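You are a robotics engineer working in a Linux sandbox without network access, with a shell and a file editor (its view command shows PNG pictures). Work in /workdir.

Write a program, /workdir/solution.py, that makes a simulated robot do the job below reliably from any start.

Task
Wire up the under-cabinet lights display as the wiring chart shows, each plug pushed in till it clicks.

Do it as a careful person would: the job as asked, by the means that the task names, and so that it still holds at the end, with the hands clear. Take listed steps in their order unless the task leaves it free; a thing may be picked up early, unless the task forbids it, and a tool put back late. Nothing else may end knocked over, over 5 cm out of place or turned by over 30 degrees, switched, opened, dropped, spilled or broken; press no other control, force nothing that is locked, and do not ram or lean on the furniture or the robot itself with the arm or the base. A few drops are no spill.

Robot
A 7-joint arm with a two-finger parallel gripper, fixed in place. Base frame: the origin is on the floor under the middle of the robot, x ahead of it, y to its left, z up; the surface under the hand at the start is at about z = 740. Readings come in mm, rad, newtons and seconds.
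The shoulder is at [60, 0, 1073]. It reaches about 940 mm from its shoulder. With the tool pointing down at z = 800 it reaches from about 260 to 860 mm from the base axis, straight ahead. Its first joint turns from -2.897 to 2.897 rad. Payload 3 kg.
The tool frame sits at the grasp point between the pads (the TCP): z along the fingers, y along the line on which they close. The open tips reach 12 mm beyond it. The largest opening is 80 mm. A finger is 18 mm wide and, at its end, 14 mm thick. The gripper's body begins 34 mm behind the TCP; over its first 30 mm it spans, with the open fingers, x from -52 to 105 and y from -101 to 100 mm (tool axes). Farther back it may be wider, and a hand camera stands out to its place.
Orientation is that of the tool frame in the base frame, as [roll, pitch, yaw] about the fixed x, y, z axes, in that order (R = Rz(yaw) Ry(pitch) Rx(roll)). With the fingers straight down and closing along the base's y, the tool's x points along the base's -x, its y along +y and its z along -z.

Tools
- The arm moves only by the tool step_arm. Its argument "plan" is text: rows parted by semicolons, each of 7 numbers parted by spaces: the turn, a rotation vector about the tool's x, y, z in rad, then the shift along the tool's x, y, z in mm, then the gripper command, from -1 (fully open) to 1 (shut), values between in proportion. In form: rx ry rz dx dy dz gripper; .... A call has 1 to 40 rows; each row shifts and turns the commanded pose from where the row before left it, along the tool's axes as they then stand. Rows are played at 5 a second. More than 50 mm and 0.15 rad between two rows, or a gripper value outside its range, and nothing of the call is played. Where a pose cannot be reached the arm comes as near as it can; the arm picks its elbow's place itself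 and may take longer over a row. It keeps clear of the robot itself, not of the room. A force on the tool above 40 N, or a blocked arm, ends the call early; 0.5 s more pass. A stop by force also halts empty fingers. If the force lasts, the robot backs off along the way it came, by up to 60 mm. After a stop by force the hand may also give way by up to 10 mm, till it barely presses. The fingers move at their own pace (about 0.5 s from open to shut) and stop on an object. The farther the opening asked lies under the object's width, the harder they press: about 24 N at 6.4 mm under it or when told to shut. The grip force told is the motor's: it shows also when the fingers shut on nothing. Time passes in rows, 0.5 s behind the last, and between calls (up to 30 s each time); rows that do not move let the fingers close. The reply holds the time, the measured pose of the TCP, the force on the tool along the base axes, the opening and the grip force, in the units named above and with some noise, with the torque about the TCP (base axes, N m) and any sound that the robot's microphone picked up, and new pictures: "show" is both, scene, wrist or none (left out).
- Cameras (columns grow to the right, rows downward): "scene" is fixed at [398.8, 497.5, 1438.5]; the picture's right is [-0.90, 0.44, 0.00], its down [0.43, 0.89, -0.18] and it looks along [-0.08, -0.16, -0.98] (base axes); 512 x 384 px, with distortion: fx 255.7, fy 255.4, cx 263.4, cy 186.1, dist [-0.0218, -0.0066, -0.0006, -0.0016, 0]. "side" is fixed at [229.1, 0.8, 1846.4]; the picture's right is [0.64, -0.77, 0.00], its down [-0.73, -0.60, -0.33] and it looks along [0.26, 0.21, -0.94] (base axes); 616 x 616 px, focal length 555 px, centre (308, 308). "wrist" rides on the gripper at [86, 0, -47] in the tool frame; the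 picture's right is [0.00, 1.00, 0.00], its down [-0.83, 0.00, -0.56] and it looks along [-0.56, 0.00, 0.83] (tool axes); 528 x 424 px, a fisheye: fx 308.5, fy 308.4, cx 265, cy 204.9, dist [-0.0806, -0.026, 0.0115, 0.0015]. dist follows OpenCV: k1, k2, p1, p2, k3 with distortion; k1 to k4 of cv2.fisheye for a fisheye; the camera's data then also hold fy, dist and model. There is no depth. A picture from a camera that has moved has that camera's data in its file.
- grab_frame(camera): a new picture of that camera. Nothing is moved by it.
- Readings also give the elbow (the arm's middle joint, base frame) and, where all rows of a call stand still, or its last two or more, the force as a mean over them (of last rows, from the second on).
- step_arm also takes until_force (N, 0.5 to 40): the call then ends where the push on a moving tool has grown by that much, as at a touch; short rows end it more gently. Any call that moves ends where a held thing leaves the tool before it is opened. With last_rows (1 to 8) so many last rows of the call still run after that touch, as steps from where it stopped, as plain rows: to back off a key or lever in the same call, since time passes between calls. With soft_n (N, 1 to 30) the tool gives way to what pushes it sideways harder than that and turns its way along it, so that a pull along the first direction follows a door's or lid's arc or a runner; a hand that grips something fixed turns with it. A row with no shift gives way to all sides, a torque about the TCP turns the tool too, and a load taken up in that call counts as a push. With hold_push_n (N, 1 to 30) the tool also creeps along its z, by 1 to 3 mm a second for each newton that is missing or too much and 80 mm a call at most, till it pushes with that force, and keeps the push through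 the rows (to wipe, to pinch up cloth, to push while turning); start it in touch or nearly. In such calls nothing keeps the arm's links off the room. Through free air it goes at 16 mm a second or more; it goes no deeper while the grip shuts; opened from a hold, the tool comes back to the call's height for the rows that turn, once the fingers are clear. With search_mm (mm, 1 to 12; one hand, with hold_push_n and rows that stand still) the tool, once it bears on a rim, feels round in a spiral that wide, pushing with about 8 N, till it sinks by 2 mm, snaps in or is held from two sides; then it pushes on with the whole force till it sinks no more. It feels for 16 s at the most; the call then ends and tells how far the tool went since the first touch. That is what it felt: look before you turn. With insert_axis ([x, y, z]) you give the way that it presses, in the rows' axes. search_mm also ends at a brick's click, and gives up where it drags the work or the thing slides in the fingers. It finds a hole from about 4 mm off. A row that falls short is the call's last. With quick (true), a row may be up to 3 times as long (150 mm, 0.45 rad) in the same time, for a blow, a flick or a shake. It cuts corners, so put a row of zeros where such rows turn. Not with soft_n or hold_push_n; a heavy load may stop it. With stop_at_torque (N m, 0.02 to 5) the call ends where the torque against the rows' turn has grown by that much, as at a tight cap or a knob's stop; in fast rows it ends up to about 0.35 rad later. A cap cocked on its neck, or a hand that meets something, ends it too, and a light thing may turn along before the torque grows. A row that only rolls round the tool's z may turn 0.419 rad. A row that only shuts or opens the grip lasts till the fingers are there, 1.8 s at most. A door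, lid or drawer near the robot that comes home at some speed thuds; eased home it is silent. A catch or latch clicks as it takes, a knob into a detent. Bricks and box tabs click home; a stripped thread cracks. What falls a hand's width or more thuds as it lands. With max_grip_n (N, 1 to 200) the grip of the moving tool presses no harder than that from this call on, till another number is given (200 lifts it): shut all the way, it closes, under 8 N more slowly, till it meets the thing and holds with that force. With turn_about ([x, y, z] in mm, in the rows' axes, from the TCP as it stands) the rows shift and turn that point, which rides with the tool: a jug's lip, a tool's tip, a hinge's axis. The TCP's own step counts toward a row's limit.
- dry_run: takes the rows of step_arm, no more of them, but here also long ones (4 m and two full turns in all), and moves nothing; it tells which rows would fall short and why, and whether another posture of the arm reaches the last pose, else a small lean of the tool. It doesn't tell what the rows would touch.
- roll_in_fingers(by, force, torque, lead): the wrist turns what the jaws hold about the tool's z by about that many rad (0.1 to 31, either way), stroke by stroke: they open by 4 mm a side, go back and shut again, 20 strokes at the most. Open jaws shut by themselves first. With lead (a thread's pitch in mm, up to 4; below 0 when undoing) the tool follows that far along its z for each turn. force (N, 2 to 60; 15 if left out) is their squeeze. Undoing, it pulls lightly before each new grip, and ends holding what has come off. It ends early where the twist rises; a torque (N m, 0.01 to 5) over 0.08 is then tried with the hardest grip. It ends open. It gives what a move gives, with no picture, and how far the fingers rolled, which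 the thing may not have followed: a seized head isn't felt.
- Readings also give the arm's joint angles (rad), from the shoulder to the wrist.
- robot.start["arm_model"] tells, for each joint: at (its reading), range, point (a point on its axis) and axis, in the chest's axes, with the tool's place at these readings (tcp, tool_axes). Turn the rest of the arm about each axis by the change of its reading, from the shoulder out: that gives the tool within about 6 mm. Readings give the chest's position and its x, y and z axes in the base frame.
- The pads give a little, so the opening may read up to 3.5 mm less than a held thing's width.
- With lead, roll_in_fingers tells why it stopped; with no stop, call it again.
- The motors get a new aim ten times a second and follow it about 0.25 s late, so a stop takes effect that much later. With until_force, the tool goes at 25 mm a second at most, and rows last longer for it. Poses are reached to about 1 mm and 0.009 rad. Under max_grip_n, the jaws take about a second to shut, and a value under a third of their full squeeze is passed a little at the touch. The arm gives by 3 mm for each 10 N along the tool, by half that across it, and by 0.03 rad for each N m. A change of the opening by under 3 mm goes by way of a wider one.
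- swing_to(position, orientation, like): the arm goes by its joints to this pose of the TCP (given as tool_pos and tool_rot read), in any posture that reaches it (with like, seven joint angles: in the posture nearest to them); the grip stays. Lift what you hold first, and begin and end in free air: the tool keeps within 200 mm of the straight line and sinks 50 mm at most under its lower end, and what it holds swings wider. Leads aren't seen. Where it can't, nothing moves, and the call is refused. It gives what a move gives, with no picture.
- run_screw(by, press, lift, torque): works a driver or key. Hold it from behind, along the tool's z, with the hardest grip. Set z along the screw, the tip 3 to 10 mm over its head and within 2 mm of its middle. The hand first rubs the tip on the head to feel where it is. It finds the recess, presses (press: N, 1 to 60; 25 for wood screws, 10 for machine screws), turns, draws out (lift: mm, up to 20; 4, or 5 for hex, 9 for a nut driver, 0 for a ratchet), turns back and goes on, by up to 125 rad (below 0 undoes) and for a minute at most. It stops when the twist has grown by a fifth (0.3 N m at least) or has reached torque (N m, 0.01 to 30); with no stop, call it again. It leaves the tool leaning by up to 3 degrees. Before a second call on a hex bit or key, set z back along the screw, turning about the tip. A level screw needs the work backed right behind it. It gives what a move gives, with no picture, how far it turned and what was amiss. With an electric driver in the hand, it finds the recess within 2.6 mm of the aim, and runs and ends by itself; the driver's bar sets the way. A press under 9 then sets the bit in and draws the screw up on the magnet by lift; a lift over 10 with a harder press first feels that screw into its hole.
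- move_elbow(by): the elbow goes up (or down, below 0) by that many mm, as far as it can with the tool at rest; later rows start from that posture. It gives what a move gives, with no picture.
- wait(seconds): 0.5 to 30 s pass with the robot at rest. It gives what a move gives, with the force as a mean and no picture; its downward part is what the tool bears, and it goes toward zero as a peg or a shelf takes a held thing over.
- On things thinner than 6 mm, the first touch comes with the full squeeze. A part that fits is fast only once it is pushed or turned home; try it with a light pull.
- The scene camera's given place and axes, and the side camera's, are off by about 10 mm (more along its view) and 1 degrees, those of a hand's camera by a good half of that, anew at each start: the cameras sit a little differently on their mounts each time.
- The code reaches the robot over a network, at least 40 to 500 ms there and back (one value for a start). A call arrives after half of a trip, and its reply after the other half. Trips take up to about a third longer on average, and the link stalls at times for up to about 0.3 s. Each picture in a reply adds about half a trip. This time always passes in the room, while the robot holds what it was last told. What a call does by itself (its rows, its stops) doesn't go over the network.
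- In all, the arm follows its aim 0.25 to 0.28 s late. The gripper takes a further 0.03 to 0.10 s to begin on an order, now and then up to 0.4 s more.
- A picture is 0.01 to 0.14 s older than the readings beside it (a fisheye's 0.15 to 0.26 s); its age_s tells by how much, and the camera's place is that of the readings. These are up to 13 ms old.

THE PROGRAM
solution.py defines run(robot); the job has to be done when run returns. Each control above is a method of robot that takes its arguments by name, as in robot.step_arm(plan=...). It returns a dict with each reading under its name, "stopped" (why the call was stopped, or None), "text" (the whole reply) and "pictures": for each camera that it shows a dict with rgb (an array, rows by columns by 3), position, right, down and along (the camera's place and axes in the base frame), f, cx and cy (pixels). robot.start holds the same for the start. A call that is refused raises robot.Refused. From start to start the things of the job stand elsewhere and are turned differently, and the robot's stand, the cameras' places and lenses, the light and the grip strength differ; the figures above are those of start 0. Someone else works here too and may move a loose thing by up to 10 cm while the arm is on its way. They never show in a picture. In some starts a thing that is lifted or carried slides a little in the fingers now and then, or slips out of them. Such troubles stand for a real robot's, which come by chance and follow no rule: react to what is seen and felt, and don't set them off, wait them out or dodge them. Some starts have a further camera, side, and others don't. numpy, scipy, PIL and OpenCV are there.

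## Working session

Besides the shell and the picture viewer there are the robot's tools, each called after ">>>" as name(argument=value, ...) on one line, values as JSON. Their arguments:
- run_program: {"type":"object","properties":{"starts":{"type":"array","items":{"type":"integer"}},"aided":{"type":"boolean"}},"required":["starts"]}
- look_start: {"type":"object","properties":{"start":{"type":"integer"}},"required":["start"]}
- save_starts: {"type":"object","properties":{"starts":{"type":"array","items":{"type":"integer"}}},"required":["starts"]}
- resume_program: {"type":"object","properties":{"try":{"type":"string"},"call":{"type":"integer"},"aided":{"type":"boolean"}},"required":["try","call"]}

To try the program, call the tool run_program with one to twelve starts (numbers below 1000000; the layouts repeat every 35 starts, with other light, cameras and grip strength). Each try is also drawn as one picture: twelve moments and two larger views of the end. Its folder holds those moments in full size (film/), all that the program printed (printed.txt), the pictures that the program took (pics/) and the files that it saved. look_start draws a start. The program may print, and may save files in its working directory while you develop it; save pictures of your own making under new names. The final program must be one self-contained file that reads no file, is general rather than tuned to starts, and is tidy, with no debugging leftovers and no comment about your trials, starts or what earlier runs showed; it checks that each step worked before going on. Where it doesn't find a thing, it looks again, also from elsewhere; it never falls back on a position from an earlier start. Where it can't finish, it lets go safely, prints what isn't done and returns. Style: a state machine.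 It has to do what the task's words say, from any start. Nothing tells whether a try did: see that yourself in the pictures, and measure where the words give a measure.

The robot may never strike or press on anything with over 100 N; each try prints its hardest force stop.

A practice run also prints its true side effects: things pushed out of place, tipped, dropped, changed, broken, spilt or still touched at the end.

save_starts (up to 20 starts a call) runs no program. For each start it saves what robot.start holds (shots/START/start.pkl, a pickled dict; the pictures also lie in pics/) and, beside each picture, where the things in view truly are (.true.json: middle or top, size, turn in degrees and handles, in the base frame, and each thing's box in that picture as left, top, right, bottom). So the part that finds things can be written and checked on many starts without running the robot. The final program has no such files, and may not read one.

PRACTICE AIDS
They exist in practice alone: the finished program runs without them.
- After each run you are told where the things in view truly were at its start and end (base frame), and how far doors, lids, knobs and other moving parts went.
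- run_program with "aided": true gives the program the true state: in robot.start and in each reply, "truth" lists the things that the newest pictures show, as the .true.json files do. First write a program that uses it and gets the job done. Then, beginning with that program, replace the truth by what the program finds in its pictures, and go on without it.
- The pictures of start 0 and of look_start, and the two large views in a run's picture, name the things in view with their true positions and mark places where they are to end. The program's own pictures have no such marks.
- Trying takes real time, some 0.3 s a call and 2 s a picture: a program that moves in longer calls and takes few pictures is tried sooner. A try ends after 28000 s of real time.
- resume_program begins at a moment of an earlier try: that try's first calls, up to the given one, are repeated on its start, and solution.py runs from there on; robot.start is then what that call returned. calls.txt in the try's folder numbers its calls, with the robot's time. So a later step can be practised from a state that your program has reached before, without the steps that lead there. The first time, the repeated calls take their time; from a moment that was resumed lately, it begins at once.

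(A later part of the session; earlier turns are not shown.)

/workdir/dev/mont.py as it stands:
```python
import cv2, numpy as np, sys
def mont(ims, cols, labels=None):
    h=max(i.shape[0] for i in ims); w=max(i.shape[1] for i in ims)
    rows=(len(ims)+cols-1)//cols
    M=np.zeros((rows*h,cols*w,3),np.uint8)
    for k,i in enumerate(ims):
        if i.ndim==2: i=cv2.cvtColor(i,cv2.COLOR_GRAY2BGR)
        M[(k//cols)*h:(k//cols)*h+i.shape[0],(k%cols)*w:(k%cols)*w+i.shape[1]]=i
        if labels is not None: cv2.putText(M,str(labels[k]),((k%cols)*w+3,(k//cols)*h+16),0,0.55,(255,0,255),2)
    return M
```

View /workdir/v/side12.png

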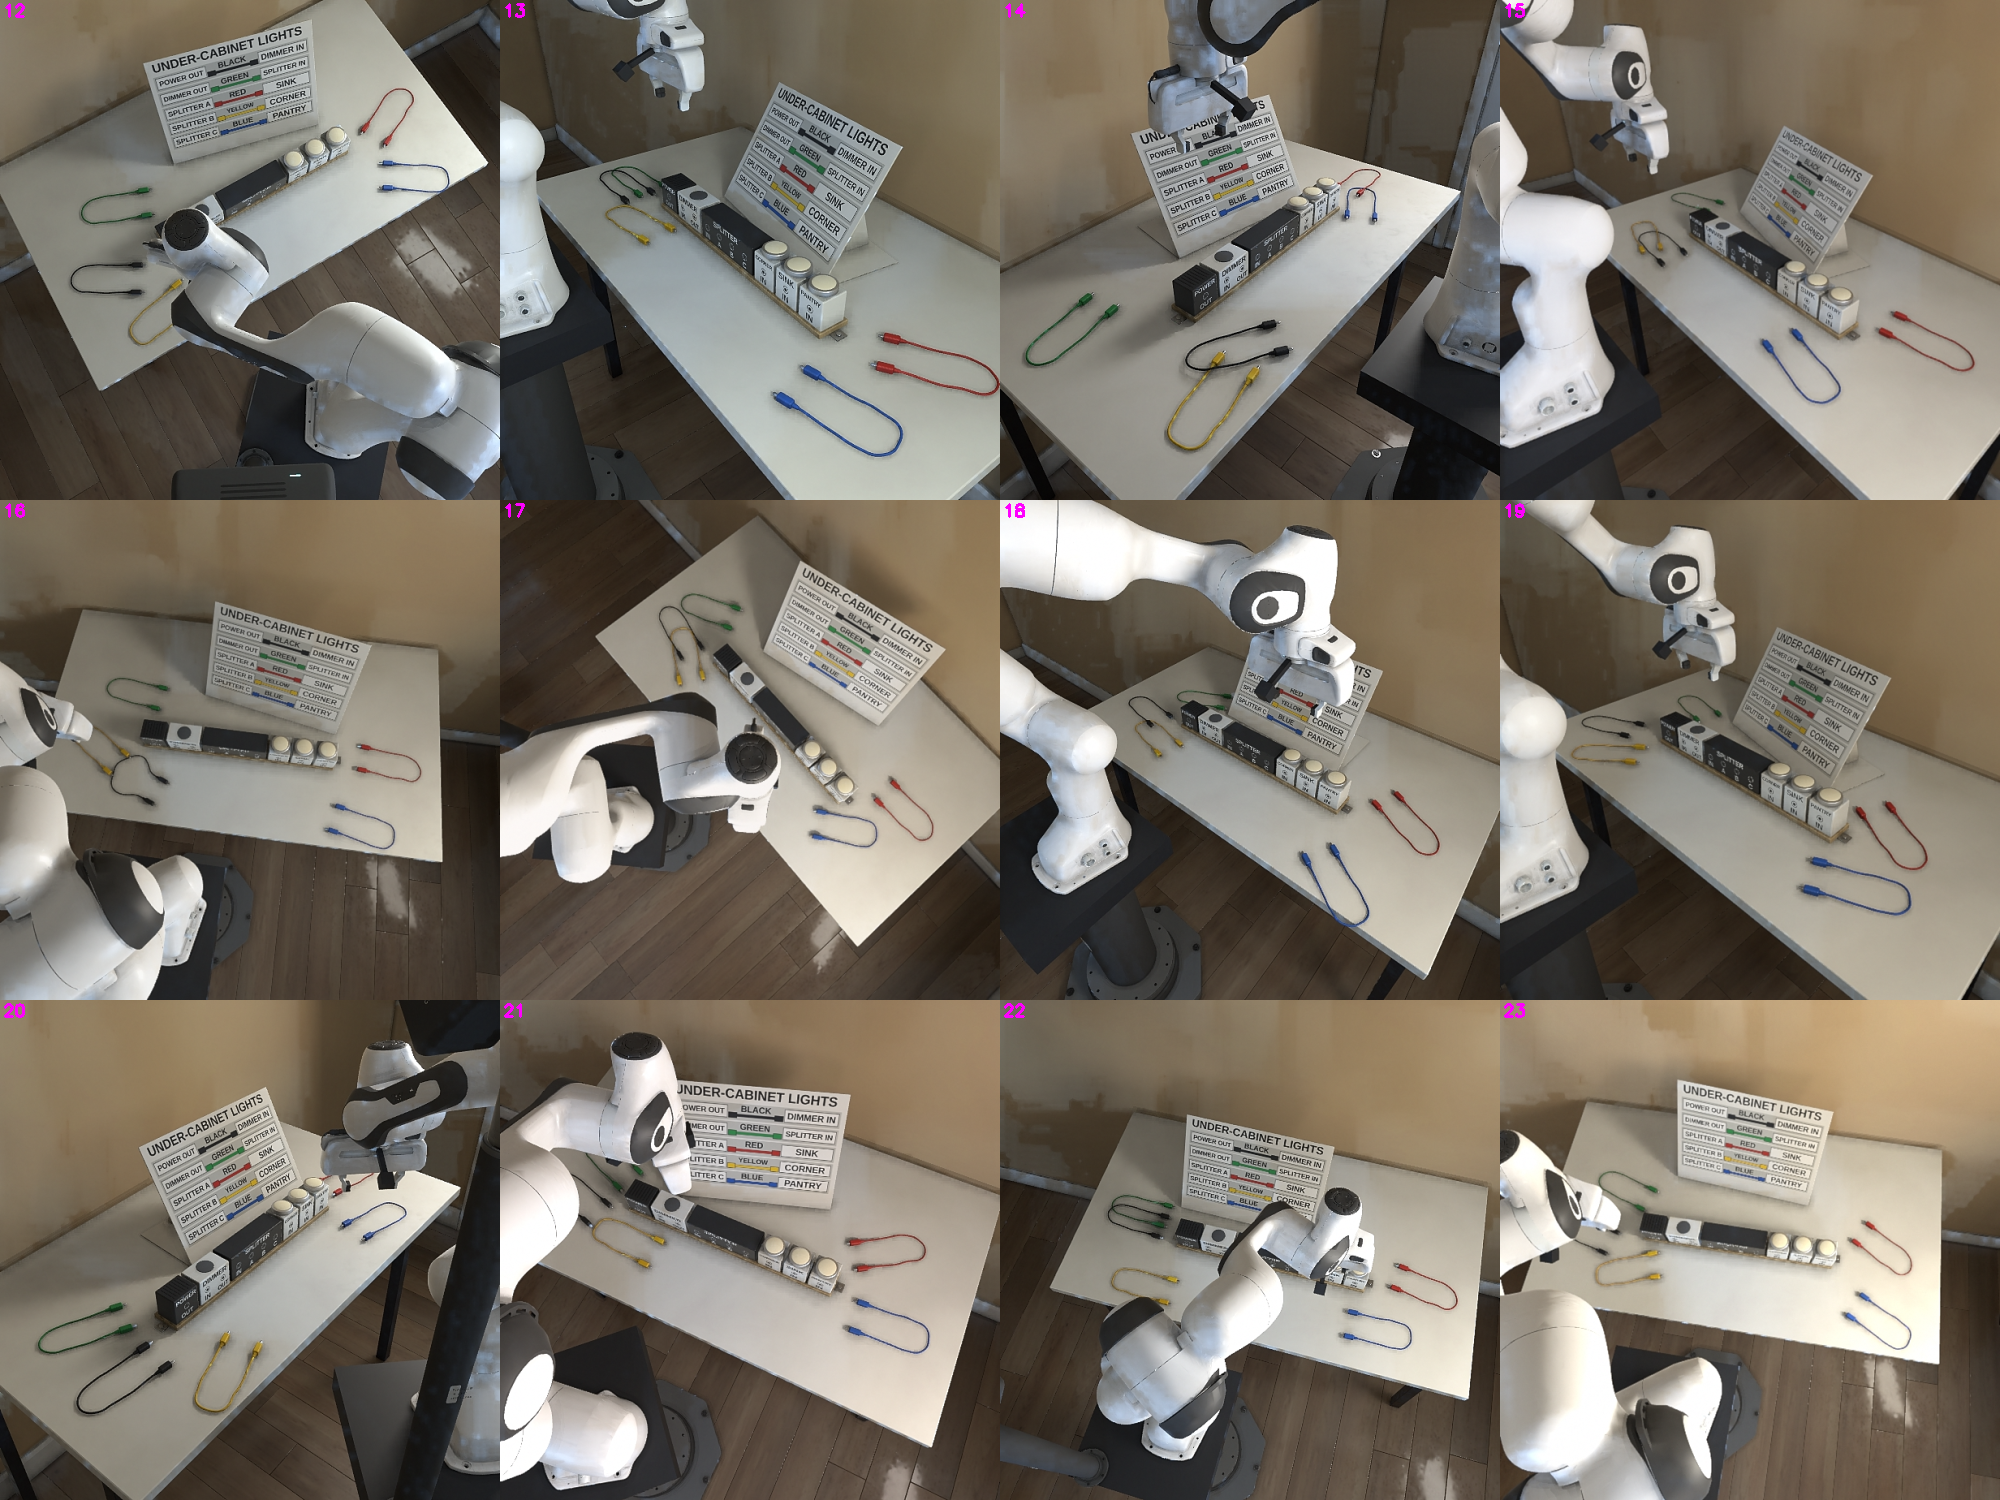

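View /workdir/v/side24.png

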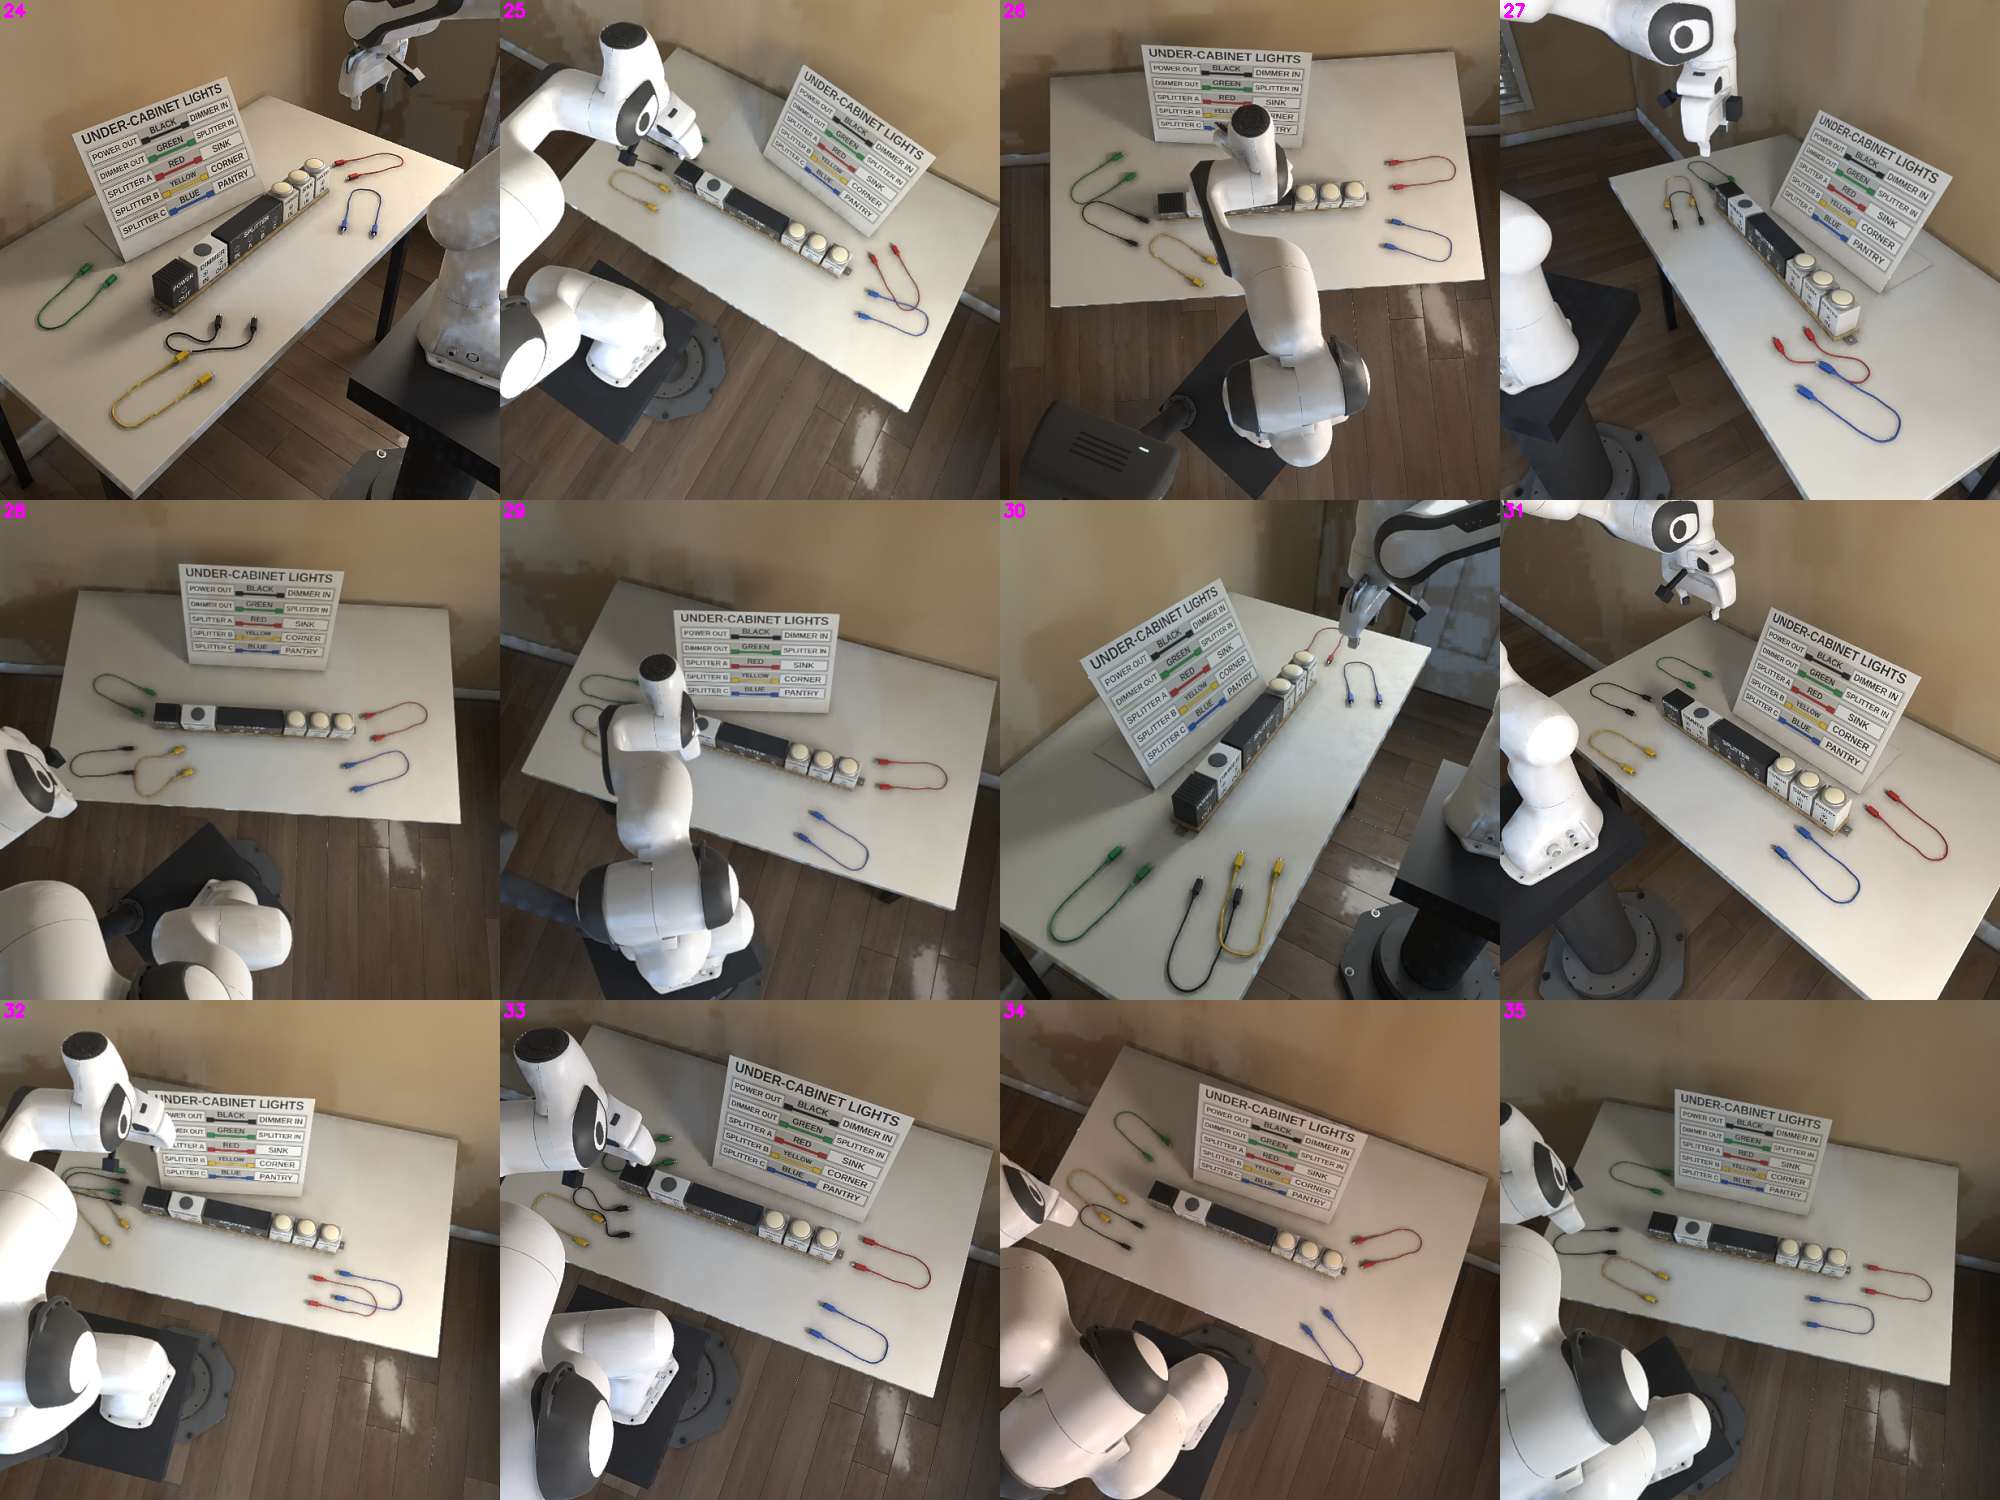

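```bash
cd /workdir; cat > dev/cam.py <<'E'
import numpy as np, cv2, json, pickle
class Cam:
    def __init__(s, d):
        s.p=np.array(d['position'],float); s.R=np.array([d['right'],d['down'],d['along']],float).T
        u,_,vt=np.linalg.svd(s.R); s.R=u@vt
        s.f=d['f']; s.fy=d.get('fy',d['f']); s.c=np.array([d['cx'],d['cy']]); s.model=d.get('model'); s.dist=np.array(d.get('dist',[0]*5),float)
        s.K=np.array([[s.f,0,s.c[0]],[0,s.fy,s.c[1]],[0,0,1.]]); s.rgb=d.get('rgb')
    def proj(s,P):
        q=(np.asarray(P,float)-s.p)@s.R
        if s.model=='fisheye':
            r=np.hypot(q[...,0],q[...,1])+1e-12; t=np.arctan2(r,q[...,2]); k=s.dist; t2=t*t
            td=t*(1+t2*(k[0]+t2*(k[1]+t2*(k[2]+t2*k[3]))))
            x=q[...,0]*td/r;y=q[...,1]*td/r
        else:
            a=q[...,0]/q[...,2];b=q[...,1]/q[...,2];r2=a*a+b*b;k=s.dist
            g=1+r2*(k[0]+r2*(k[1]+r2*k[4]))
            x=a*g+2*k[2]*a*b+k[3]*(r2+2*a*a); y=b*g+k[2]*(r2+2*b*b)+2*k[3]*a*b
        return np.stack([x*s.f+s.c[0],y*s.fy+s.c[1]],-1)
    def ray(s,uv):
        uv=np.asarray(uv,float).reshape(-1,1,2)
        n=(cv2.fisheye.undistortPoints(uv,s.K,s.dist) if s.model=='fisheye' else cv2.undistortPoints(uv,s.K,s.dist)).reshape(-1,2)
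        d=np.c_[n,np.ones(len(n))]@s.R.T
        return d/np.linalg.norm(d,axis=1)[:,None]
    def hit(s,uv,z):
        d=s.ray(uv); return s.p+d*((z-s.p[2])/d[:,2])[:,None]
def load(path):
    d=json.load(open(path+'.json')); d['rgb']=cv2.imread(path+'.png')[...,::-1].copy(); return d
def truth(i):
    out={}
    for c in ('scene','wrist','side'):
        for t in json.load(open(f'/workdir/shots/{i}/pics/000_{c}.true.json'))['things']:
            out[(t['name'],tuple(t.get('centre',t.get('top',[]))))]=t
    return list(out.values())
E
python3 -c "
import sys; sys.path.insert(0,'dev')
from cam import *
c=Cam(load('shots/0/pics/000_side'))
print(c.hit([[125,332],[405,309],[0,158],[503,121],[573,399],[125,443],[140,252],[333,240]],740))
for i in range(35):
    T=truth(i)
    print(i,set(t['name'] for t in T if 'plug' not in t['name'] and 'lead' not in t['name']),' '.join(f\"{t['name'][:3]}({t['centre'][0]:.0f},{t['centre'][1]:.0f},{t['centre'][2]-740:.0f})\" for t in T if 'plug' in t['name']), int(min(np.hypot(t['centre'][0]-60,t['centre'][1]) for t in T if 'plug' in t['name'])),int(max(np.hypot(t['centre'][0]-60,t['centre'][1]) for t in T if 'plug' in t['name'])))
from mont import *
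cv2.imwrite('v/a.png',mont([cv2.resize(cv2.imread(f'shots/{i}/pics/000_side.png')[y:y+200,x:x+200],None,fx=2.5,fy=2.5,interpolation=cv2.INTER_CUBIC) for i,x,y in [(27,150,10),(18,280,100),(13,100,0)]],3))
"
```

```text
[[ 247.98662315  510.79065269  740.        ]
 [ 660.50556506   91.6663044   740.        ]
 [ 359.48765796 1043.00149457  740.        ]
 [1197.0454092   193.83746079  740.        ]
 [ 720.37915542 -279.87444698  740.        ]
 [  89.88742172  347.7623002   740.        ]
 [ 397.30913344  617.81894332  740.        ]
 [ 689.72075948  310.03999762  740.        ]]
0 set() bla(176,573,6) bla(140,511,6) gre(401,664,6) gre(346,618,6) red(705,14,6) red(755,67,6) yel(233,366,6) yel(172,327,6) blu(512,27,6) blu(560,80,6) 345 746
1 set() bla(268,555,6) bla(209,514,6) gre(374,614,6) gre(305,597,6) red(786,202,6) red(852,232,6) yel(250,448,6) yel(186,415,6) blu(619,7,6) blu(650,72,6) 433 825
2 {'wiring chart'} bla(160,575,6) bla(102,532,6) gre(229,698,6) gre(184,642,6) red(742,136,6) red(811,158,6) yel(234,413,6) yel(182,364,6) blu(590,26,6) blu(626,88,6) 383 767
3 set() bla(190,654,6) bla(139,603,7) gre(391,759,6) gre(377,688,6) red(718,178,6) red(756,239,6) yel(219,509,6) yel(152,485,6) blu(474,129,6) blu(498,197,6) 433 828
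4 set() bla(480,289,6) bla(411,270,6) gre(667,257,6) gre(603,224,6) red(600,-433,6) red(670,-449,6) yel(386,180,6) yel(316,198,6) blu(346,-285,6) blu(411,-316,6) 323 757
5 {'wiring chart'} bla(339,158,6) bla(277,121,6) gre(592,208,6) gre(520,207,6) red(429,-467,6) red(498,-447,6) yel(322,234,6) yel(251,222,7) blu(321,-394,6) blu(392,-391,6) 248 625
6 set() bla(284,656,8) bla(209,635,7) gre(288,699,6) gre(248,638,6) red(743,122,6) red(789,177,6) yel(245,427,6) yel(190,381,6) blu(567,13,6) blu(604,75,6) 402 750
7 set() bla(391,53,6) bla(327,21,6) gre(737,110,6) gre(669,133,6) red(445,-570,6) red(515,-552,6) yel(360,161,6) yel(289,150,7) blu(378,-453,6) blu(450,-454,6) 267 715
8 set() bla(421,241,6) bla(349,247,6) gre(655,175,6) gre(584,162,6) red(514,-482,6) red(586,-474,6) yel(340,76,6) yel(274,105,6) blu(304,-482,6) blu(372,-460,6) 238 708
9 set() bla(387,123,6) bla(329,166,6) gre(630,238,6) gre(559,250,6) red(574,-444,6) red(636,-408,6) yel(356,257,6) yel(285,266,6) blu(379,-395,6) blu(447,-371,6) 316 705
10 set() bla(233,420,6) bla(182,368,6) gre(216,601,6) gre(160,556,6) red(705,41,6) red(752,95,6) yel(141,443,7) yel(77,418,6) blu(623,-40,6) blu(671,13,6) 387 698
11 set() bla(142,589,6) bla(72,574,6) gre(329,777,6) gre(298,712,6) red(721,164,6) red(748,231,6) yel(113,517,6) yel(88,449,6) blu(549,23,6) blu(575,90,6) 449 822
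12 set() bla(242,592,6) bla(172,573,6) gre(445,638,6) gre(379,609,6) red(753,25,6) red(776,93,6) yel(218,478,6) yel(177,419,6) blu(616,-2,6) blu(687,11,6) 435 745
13 {'wiring chart'} bla(440,241,6) bla(368,239,6) gre(480,252,6) gre(408,249,6) red(464,-518,6) red(524,-478,6) yel(394,62,6) yel(322,51,6) blu(293,-476,6) blu(362,-457,6) 266 666
14 {'wiring chart'} bla(357,229,6) bla(297,270,6) gre(701,409,6) gre(629,397,6) red(475,-364,7) red(547,-360,6) yel(374,358,6) yel(303,347,6) blu(381,-268,6) blu(445,-236,6) 359 760
15 set() bla(464,245,6) bla(388,239,6) gre(725,426,6) gre(656,406,6) red(615,-308,6) red(686,-297,6) yel(427,307,6) yel(380,326,6) blu(397,-172,6) blu(467,-189,6) 378 789
16 set() bla(380,86,6) bla(313,113,6) gre(674,146,6) gre(603,156,6) red(488,-487,6) red(559,-494,6) yel(448,215,7) yel(387,254,7) blu(299,-415,6) blu(369,-430,6) 277 702
17 set() bla(213,546,6) bla(153,507,7) gre(313,683,6) gre(292,615,6) red(774,102,6) red(821,157,6) yel(228,449,6) yel(159,428,6) blu(601,-10,6) blu(610,61,6) 439 777
18 set() bla(492,235,6) bla(421,247,6) gre(697,160,6) gre(630,133,6) red(566,-468,6) red(631,-500,6) yel(414,105,6) yel(343,120,6) blu(316,-416,6) blu(377,-454,6) 307 758
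19 {'wiring chart'} bla(494,334,6) bla(426,310,6) gre(697,220,6) gre(628,239,6) red(596,-348,6) red(658,-385,6) yel(420,226,6) yel(362,184,6) blu(351,-401,6) blu(417,-371,6) 353 711
20 {'wiring chart'} bla(249,591,6) bla(192,546,6) gre(373,653,6) gre(306,629,6) red(763,85,6) red(821,128,6) yel(255,425,6) yel(221,361,6) blu(562,51,6) blu(622,92,6) 395 771
21 {'wiring chart'} bla(172,564,6) bla(109,530,6) gre(276,634,6) gre(211,604,6) red(726,162,6) red(739,233,6) yel(273,410,6) yel(220,362,6) blu(641,25,6) blu(688,80,6) 395 717
22 {'wiring chart'} bla(565,232,6) bla(493,236,6) gre(604,234,6) gre(532,237,6) red(512,-488,6) red(583,-500,6) yel(370,139,6) yel(298,140,6) blu(336,-387,6) blu(408,-385,6) 276 723
23 set() bla(488,307,6) bla(418,325,6) gre(643,226,6) gre(575,248,6) red(567,-417,6) red(629,-454,6) yel(437,177,6) yel(369,154,6) blu(344,-419,6) blu(407,-453,6) 345 727
24 set() bla(441,271,6) bla(382,231,6) gre(774,340,6) gre(703,328,6) red(513,-342,6) red(578,-374,6) yel(435,383,6) yel(364,395,6) blu(353,-185,6) blu(418,-154,6) 346 790
25 set() bla(566,251,6) bla(496,244,6) gre(657,186,6) gre(586,176,6) red(580,-463,6) red(639,-504,6) yel(447,185,6) yel(376,181,6) blu(416,-512,6) blu(487,-507,7) 364 767
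26 {'wiring chart'} bla(155,597,6) bla(87,575,6) gre(242,782,6) gre(222,713,6) red(700,121,6) red(746,176,6) yel(196,377,6) yel(125,365,6) blu(551,32,6) blu(617,61,6) 370 802
27 set() bla(210,515,6) bla(148,478,6) gre(223,753,6) gre(179,695,6) red(513,151,6) red(569,196,6) yel(155,590,7) yel(90,558,6) blu(586,57,6) blu(615,123,6) 477 770
28 set() bla(121,534,6) bla(78,476,7) gre(277,633,6) gre(211,604,6) red(692,71,6) red(719,137,6) yel(228,432,6) yel(207,363,6) blu(542,2,6) blu(570,68,6) 391 673
29 {'wiring chart'} bla(130,606,6) bla(70,567,6) gre(207,722,6) gre(160,667,6) red(668,129,6) red(703,192,6) yel(138,533,6) yel(81,488,6) blu(406,108,6) blu(469,142,6) 362 736
30 {'wiring chart'} bla(463,412,6) bla(391,394,6) gre(635,430,6) gre(564,437,6) red(534,-359,6) red(606,-351,6) yel(425,330,6) yel(356,308,6) blu(357,-258,6) blu(421,-224,6) 393 718
31 {'wiring chart'} bla(449,211,6) bla(378,198,6) gre(645,162,6) gre(573,160,6) red(539,-483,6) red(610,-495,6) yel(317,36,6) yel(245,30,6) blu(318,-395,6) blu(390,-402,6) 187 739
32 {'wiring chart'} bla(563,206,6) bla(492,205,7) gre(594,228,6) gre(522,222,6) red(325,-419,6) red(397,-420,6) yel(430,162,6) yel(370,202,6) blu(355,-488,7) blu(427,-489,6) 370 611
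33 set() bla(380,196,6) bla(317,162,6) gre(603,177,6) gre(544,137,6) red(444,-424,6) red(516,-425,6) yel(333,243,6) yel(262,254,6) blu(250,-370,6) blu(321,-380,6) 303 623
34 set() bla(411,324,6) bla(339,329,6) gre(680,362,6) gre(612,387,6) red(550,-324,6) red(607,-280,6) yel(463,404,6) yel(394,424,7) blu(318,-232,6) blu(379,-270,6) 346 717
```

View /workdir/v/a.png

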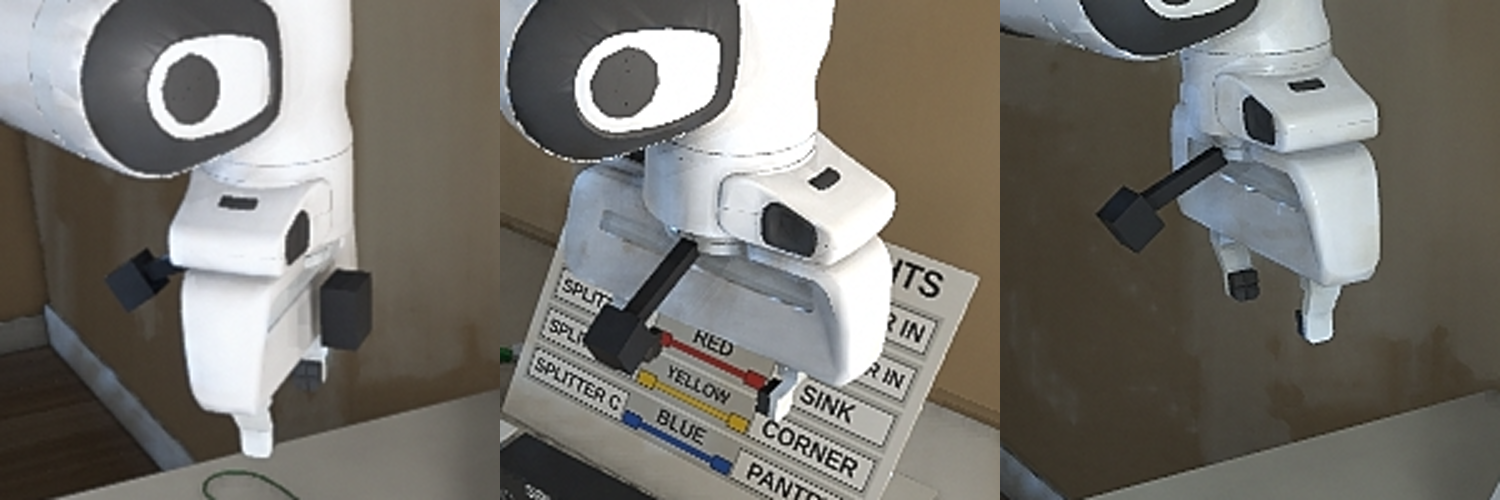

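```bash
cd /workdir; cat > dev/basic.py <<'E'
import numpy as np, cv2, pickle, time
from scipy.spatial.transform import Rotation as Rot
def frame(heading, tilt=0.):
    h=np.array([np.cos(heading),np.sin(heading),0]); up=np.array([0,0,1.])
    z=-up*np.cos(tilt)+h*np.sin(tilt); x=-h*np.cos(tilt)-up*np.sin(tilt)
    return np.array([x,np.cross(z,x),z]).T
class Arm:
    def __init__(s,robot):
        s.robot=robot; s.g=-1; s.take(robot.start); s.log=[]
    def take(s,r):
        s.r=r; s.p=np.array(r['tool_pos']); s.R=Rot.from_euler('xyz',r['tool_rot']).as_matrix(); return r
    def go(s,p,R=None,step=40,turn=0.13,hold=0,**kw):
        R=s.R if R is None else R; p=np.array(p,float)
        w=Rot.from_matrix(s.R.T@R).as_rotvec()
        n=int(max(1,np.ceil(np.linalg.norm(p-s.p)/step),np.ceil(np.linalg.norm(w)/turn)))
        rows=[];Rc=s.R
        for k in range(n):
            d=Rc.T@(p-s.p)/n; rows.append([*(w/n),*d,s.g]); Rc=Rc@Rot.from_rotvec(w/n).as_matrix()
        rows+=[[0]*6+[s.g]]*hold
        t=time.time()
        r=s.take(s.robot.step_arm(plan=';'.join(' '.join(f'{v:.5f}' for v in r) for r in rows),**kw))
        print('go',n,'err',(s.p-p).round(2),Rot.from_matrix(R.T@s.R).as_rotvec().round(4),r['stopped'],r['wrist_force'],r['gripper_width'],r['t'],r['joint angles'])
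        return r
    def grip(s,g,**kw):
        s.g=g; r=s.take(s.robot.step_arm(plan=f'0 0 0 0 0 0 {g};0 0 0 0 0 0 {g}',**kw)); print('grip',r['gripper_width'],r['gripper_force'],s.p,r['wrist_force']); return r
    def snap(s,c='wrist'):
        r=s.robot.grab_frame(camera=c); s.log.append((s.r,r)); return r
E
cat dev/basic.py > solution.py; cat >> solution.py <<'E'
def run(robot):
    a=Arm(robot)
    o=np.array([248,511,740.]); u=np.array([.701,-.713,0]); n=np.array([.713,.701,0]); z=np.array([0,0,1.]); h=np.arctan2(n[1],n[0])
    a.go(o+300*u-60*n+280*z,frame(h)); r=a.snap(); print(r['text'], list(r)); print(a.r['text'])
    for s in (50,170,290,410,530):
        a.go(o+s*u-70*n+90*z,frame(h,0.35)); a.snap()
    for s in (530,410,290,170,50):
        a.go(o+s*u-50*n+60*z,frame(h,0.3)); a.snap()
    a.snap('side')
    a.go(o+50*u-50*n+200*z,frame(h,0.0)); a.snap()
    a.go(o+300*u+20*n+200*z,frame(h,-0.4)); a.snap()
    a.go(o+550*u-50*n+200*z,frame(h,0.0)); a.snap()
    hp=np.radians(48+90)
    a.go([560,80,860],frame(hp,-0.4)); a.snap()
    a.go([560,80,800],frame(hp)); a.snap()
    a.grip(-0.2+0.4); a.snap()
    a.grip(1); a.snap()
    a.grip(-1)
    a.go([590,110,780],frame(hp-np.pi/2)); a.snap()
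    a.snap('scene')
    pickle.dump(a.log,open('log.pkl','wb'))
E
```

```text
(no output)
```

>>> run_program(starts=[0], aided=true)

```text
start 0: the program ran to its end; ended at 35 s after 41 calls; force stops 1, the hardest at 40 N; side effects: none; picture: runs/003_start0/film.png
truly, at the start (base frame, mm): black lead middle [69.0, 594.0, 743.0]; black plug middle [176.0, 573.0, 746.0], turned -120.0 degrees; black plug middle [140.0, 511.0, 746.0], turned -120.0 degrees; green lead middle [307.0, 720.0, 743.0]; green plug middle [401.0, 664.0, 746.0], turned -140.0 degrees; green plug middle [346.0, 618.0, 746.0], turned -140.0 degrees; red lead middle [805.0, -30.0, 743.0]; red plug middle [705.0, 14.0, 746.0], turned 47.0 degrees; red plug middle [755.0, 67.0, 746.0], turned 47.0 degrees; yellow lead middle [146.0, 433.0, 743.0]; yellow plug middle [233.0, 366.0, 746.0], turned -147.0 degrees; yellow plug middle [172.0, 327.0, 746.0], turned -147.0 degrees; blue lead middle [612.0, -15.0, 743.0]; blue plug middle [512.0, 27.0, 746.0], turned 48.0 degrees; blue plug middle [560.0, 80.0, 746.0], turned 48.0 degrees
truly, at the end (base frame, mm): black lead middle [69.0, 594.0, 743.0]; black plug middle [176.0, 573.0, 746.0], turned -120.0 degrees; black plug middle [140.0, 511.0, 746.0], turned -120.0 degrees; green lead middle [307.0, 720.0, 743.0]; green plug middle [401.0, 664.0, 746.0], turned -140.0 degrees; green plug middle [346.0, 618.0, 746.0], turned -140.0 degrees; red lead middle [805.0, -30.0, 743.0]; red plug middle [705.0, 14.0, 746.0], turned 47.0 degrees; red plug middle [755.0, 67.0, 746.0], turned 47.0 degrees; yellow lead middle [146.0, 433.0, 743.0]; yellow plug middle [233.0, 366.0, 746.0], turned -147.0 degrees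; yellow plug middle [172.0, 327.0, 746.0], turned -147.0 degrees; blue lead middle [612.0, -15.0, 743.0]; blue plug middle [512.0, 27.0, 746.0], turned 48.0 degrees; blue plug middle [560.0, 80.0, 746.0], turned 48.0 degrees; wiring chart middle [613.0, 520.0, 873.0], turned -46.0 degrees
.0001, 0.0, 1.0]]
go 8 err [-0.44 -1.18  1.3 ] [0.0094 0.006  0.0022] None [0.4, -0.3, -0.2] 79.9 4.4 [1.607, 0.272, -0.545, 2.595, -1.056, -0.026, 1.389]
go 3 err [1.94 0.08 0.4 ] [-0.0082 -0.002  -0.0044] None [-0.6, 0.2, 0.3] 79.9 5.7 [1.672, 0.38, -0.955, 2.644, -1.262, -0.321, 1.33]
go 3 err [-0.88 -1.16  1.9 ] [ 0.0004 -0.002   0.0022] None [-0.3, -0.1, -0.5] 79.9 7.1 [1.281, 0.394, -0.899, 2.62, -1.358, -0.417, 1.112]
go 3 err [ 0.2  2.3 -0.1] [ 0.0057 -0.001   0.0003] None [-0.5, 0.7, 0.6] 79.9 9.1 [0.74, 0.457, -0.646, 2.384, -1.703, -0.461, 1.203]
go 4 err [-1.22  0.06 -1.5 ] [-0.0038  0.002   0.0022] None [-0.8, 0.3, 0.5] 79.9 10.7 [0.302, 0.6, -0.41, 2.012, -2.105, -0.56, 1.452]
go 1 err [-0.68  0.34 -0.7 ] [ 0.0051 -0.002  -0.0016] None [0.7, -0.7, 0.2] 79.9 11.6 [0.374, 0.717, -0.447, 1.899, -2.122, -0.574, 1.546]
go 3 err [ 0.84 -2.12  2.  ] [-0.0015  0.003   0.0003] None [0.7, -0.6, 0.5] 79.9 13.6 [0.51, 0.536, -0.365, 2.19, -2.046, -0.386, 1.562]
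go 4 err [-1.14  1.32 -1.1 ] [0.0003 0.003  0.0022] None [0.9, -0.5, 0.3] 79.9 15.1 [0.651, 0.421, -0.232, 2.381, -1.906, -0.197, 1.616]
go 3 err [ 0.88  0.06 -1.2 ] [-0.0011 -0.007  -0.0016] None [0.1, 0.7, 0.0] 79.9 16.6 [0.864, 0.374, -0.154, 2.454, -1.712, -0.072, 1.676]
go 4 err [ 1.7 -1.2 -0.5] [ 0.0025  0.003  -0.0035] None [-0.2, -0.4, 0.9] 79.9 18.1 [0.993, 0.375, 0.024, 2.454, -1.292, 0.084, 1.515]
go 4 err [ 0.1 -3.6  2.4] [-0.0076 -0.005  -0.0017] None [0.4, -0.1, 0.1] 79.9 19.7 [0.513, -0.026, 0.651, 2.464, 0.03, 0.689, 0.365]
go 7 err [-1.96  0.98  0.6 ] [0.0033 0.003  0.0076] None [0.6, 0.0, 0.7] 79.9 21.9 [0.3, 0.314, 0.391, 1.983, -0.159, 1.276, 0.005]
go 7 err [1.3 1.8 2. ] [-0.0036 -0.002  -0.0087] None [0.3, 0.1, 0.6] 79.9 24.0 [-0.045, 0.171, 0.204, 2.213, -0.045, 0.761, -0.597]
go 13 err [-0.8 -0.4 -2.6] [-0.0086 -0.002  -0.    ] None [-0.1, -0.3, 0.5] 79.9 27.3 [0.01, 0.237, 0.136, 2.433, -1.026, 0.4, -1.323]
go 4 err [1.4 0.9 0.7] [ 0.0016 -0.     -0.    ] None [0.2, -0.2, -0.4] 79.9 28.9 [-0.333, 0.449, 0.436, 2.339, -0.452, 0.431, -1.929]
grip 31.9 0.0 [561.2  80.9 800.7] [0.1, 0.5, -0.5]
grip 0.0 19.0 [561.2  80.9 800.7] [-0.2, 0.0, -0.3]
grip 79.7 0.1 [561.2  80.9 800.7] [-0.5, -1.0, -0.9]
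go 13 err [-18.2 -18.   14.7] [ 0.0153 -0.0058 -0.9788] stopped in row 7: the force on the tool passed its limit at 40 N (the readings are from after the stop); the commanded pose is now the measured one [-0.2, 0.3, -0.2] 79.7 35.0 [-0.176, 0.461, 0.311, 2.311, -0.358, 0.398, -1.384]
```

```bash
cd /workdir; ls runs/003_start0 runs/003_start0/pics; head -c 2500 runs/003_start0/printed.txt; head -8 runs/003_start0/calls.txt | cut -c1-200; python3 -c "
import sys,glob; sys.path.insert(0,'dev')
from mont import *
f=sorted(glob.glob('runs/003_start0/pics/*wrist.png'))
cv2.imwrite('v/a.png',mont([cv2.imread(x) for x in f[1:13]],4,[x[-13:-10] for x in f[1:13]]))
cv2.imwrite('v/b.png',mont([cv2.imread(x) for x in f[13:]],4,[x[-13:-10] for x in f[13:]]))
"
```

```text
runs/003_start0:
calls.txt
film
film.png
log.pkl
pics
printed.txt
solution.py

runs/003_start0/pics:
000_scene.json
000_scene.png
000_side.json
000_side.png
000_wrist.json
000_wrist.png
002_wrist.json
002_wrist.png
004_wrist.json
004_wrist.png
007_wrist.json
007_wrist.png
009_wrist.json
009_wrist.png
011_wrist.json
011_wrist.png
014_wrist.json
014_wrist.png
016_wrist.json
016_wrist.png
018_wrist.json
018_wrist.png
020_wrist.json
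020_wrist.png
023_wrist.json
023_wrist.png
025_wrist.json
025_wrist.png
026_side.json
026_side.png
028_wrist.json
028_wrist.png
031_wrist.json
031_wrist.png
033_wrist.json
033_wrist.png
036_wrist.json
036_wrist.png
038_wrist.json
038_wrist.png
040_wrist.json
040_wrist.png
042_wrist.json
042_wrist.png
046_wrist.json
046_wrist.png
047_scene.json
047_scene.png
go 8 err [ 0.58  0.46 -3.6 ] [-0.0056 -0.002  -0.0027] None [-0.5, 0.9, 0.8] 79.9 2.2 [1.098, -0.29, -0.471, 2.505, -0.159, 0.902, -0.037]
taken ['stopped', 'text', 'taken', 'truth', 'pictures']
t: 2.2
tool_pos: [416.1, 255.5, 1016.4]
tool_rot: [3.136, 0.002, -2.362]
wrist_force: [-0.5, 0.9, 0.8]
wrist_torque: [-0.02, -0.02, -0.03]
gripper_width: 79.9
gripper_force: 0.1
joint angles: [1.098, -0.29, -0.471, 2.505, -0.159, 0.902, -0.037]
elbow: [85.1, -35.4, 1396.9]
joints allow a turn about the tool's z of: [2.269, -4.189]
chest position: [0.1, -0.2, 1073.0]
chest axes: [[1.0, 0.0, -0.0001], [0.0, 1.0, 0.0], [0.0001, 0.0, 1.0]]
go 8 err [-0.44 -1.18  1.3 ] [0.0094 0.006  0.0022] None [0.4, -0.3, -0.2] 79.9 4.4 [1.607, 0.272, -0.545, 2.595, -1.056, -0.026, 1.389]
go 3 err [1.94 0.08 0.4 ] [-0.0082 -0.002  -0.0044] None [-0.6, 0.2, 0.3] 79.9 5.7 [1.672, 0.38, -0.955, 2.644, -1.262, -0.321, 1.33]
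go 3 err [-0.88 -1.16  1.9 ] [ 0.0004 -0.002   0.0022] None [-0.3, -0.1, -0.5] 79.9 7.1 [1.281, 0.394, -0.899, 2.62, -1.358, -0.417, 1.112]
go 3 err [ 0.2  2.3 -0.1] [ 0.0057 -0.001   0.0003] None [-0.5, 0.7, 0.6] 79.9 9.1 [0.74, 0.457, -0.646, 2.384, -1.703, -0.461, 1.203]
go 4 err [-1.22  0.06 -1.5 ] [-0.0038  0.002   0.0022] None [-0.8, 0.3, 0.5] 79.9 10.7 [0.302, 0.6, -0.41, 2.012, -2.105, -0.56, 1.452]
go 1 err [-0.68  0.34 -0.7 ] [ 0.0051 -0.002  -0.0016] None [0.7, -0.7, 0.2] 79.9 11.6 [0.374, 0.717, -0.447, 1.899, -2.122, -0.574, 1.546]
go 3 err [ 0.84 -2.12  2.  ] [-0.0015  0.003   0.0003] None [0.7, -0.6, 0.5] 79.9 13.6 [0.51, 0.536, -0.365, 2.19, -2.046, -0.386, 1.562]
go 4 err [-1.14  1.32 -1.1 ] [0.0003 0.003  0.0022] None [0.9, -0.5, 0.3] 79.9 15.1 [0.651, 0.421, -0.232, 2.381, -1.906, -0.197, 1.616]
go 3 err [ 0.88  0.06 -1.2 ] [-0.0011 -0.007  -0.0016] None [0.1, 0.7, 0.0] 79.9 16.6 [0.864, 0.374, -0.154, 2.454, -1.712, -0.072, 1.676]
go 4 err [ 1.7 -1.2 -0.5] [ 0.0025  0.003  -0.0035] None [-0.2, -0.4, 0.9] 79.9 18.1 [0.993, 0.375, 0.024, 2.454, -1.292, 0.084, 1.515]
go 4 err [ 0.1 -3.6  2.4] [-0.0076 -0.005  -0.0017] None [0.4, -0.1, 0.1] 79.9 19.7 [0.513, -0.026, 0.651, 2.464, 0.03, 0.689, 0.365]
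go 7 err [-1.96  0.98  0.6 ] [0.0033 0.003  0.0076] None [0.6, 0.0, 0.7] 79.9 21.9 [0.3, 0.314, 0.391, 1.983, -0.159, 1.276, 0.005]
go 7 err [1.3 1.8 2. ] [-0.0036 -0.002  -0.0087] None [0.3, 0.1, 0.6] 79.9 24.0 [-0.045, 0.171, 0.204, 2.213, -0.045, 0.761, -0.597]
go 13 err [-0.8 -0.4 -2.6] [-0.0086 -0.002  -0.    ] None [-0.1, -0.3, 0.5] 79.9 27.3 [0.01, 01 2.2 s step_arm
2 2.2 s grab_frame
3 4.4 s step_arm
4 4.5 s grab_frame
5 5.7 s step_arm
6 5.8 s grab_frame
7 7.1 s step_arm
8 7.2 s grab_frame
```

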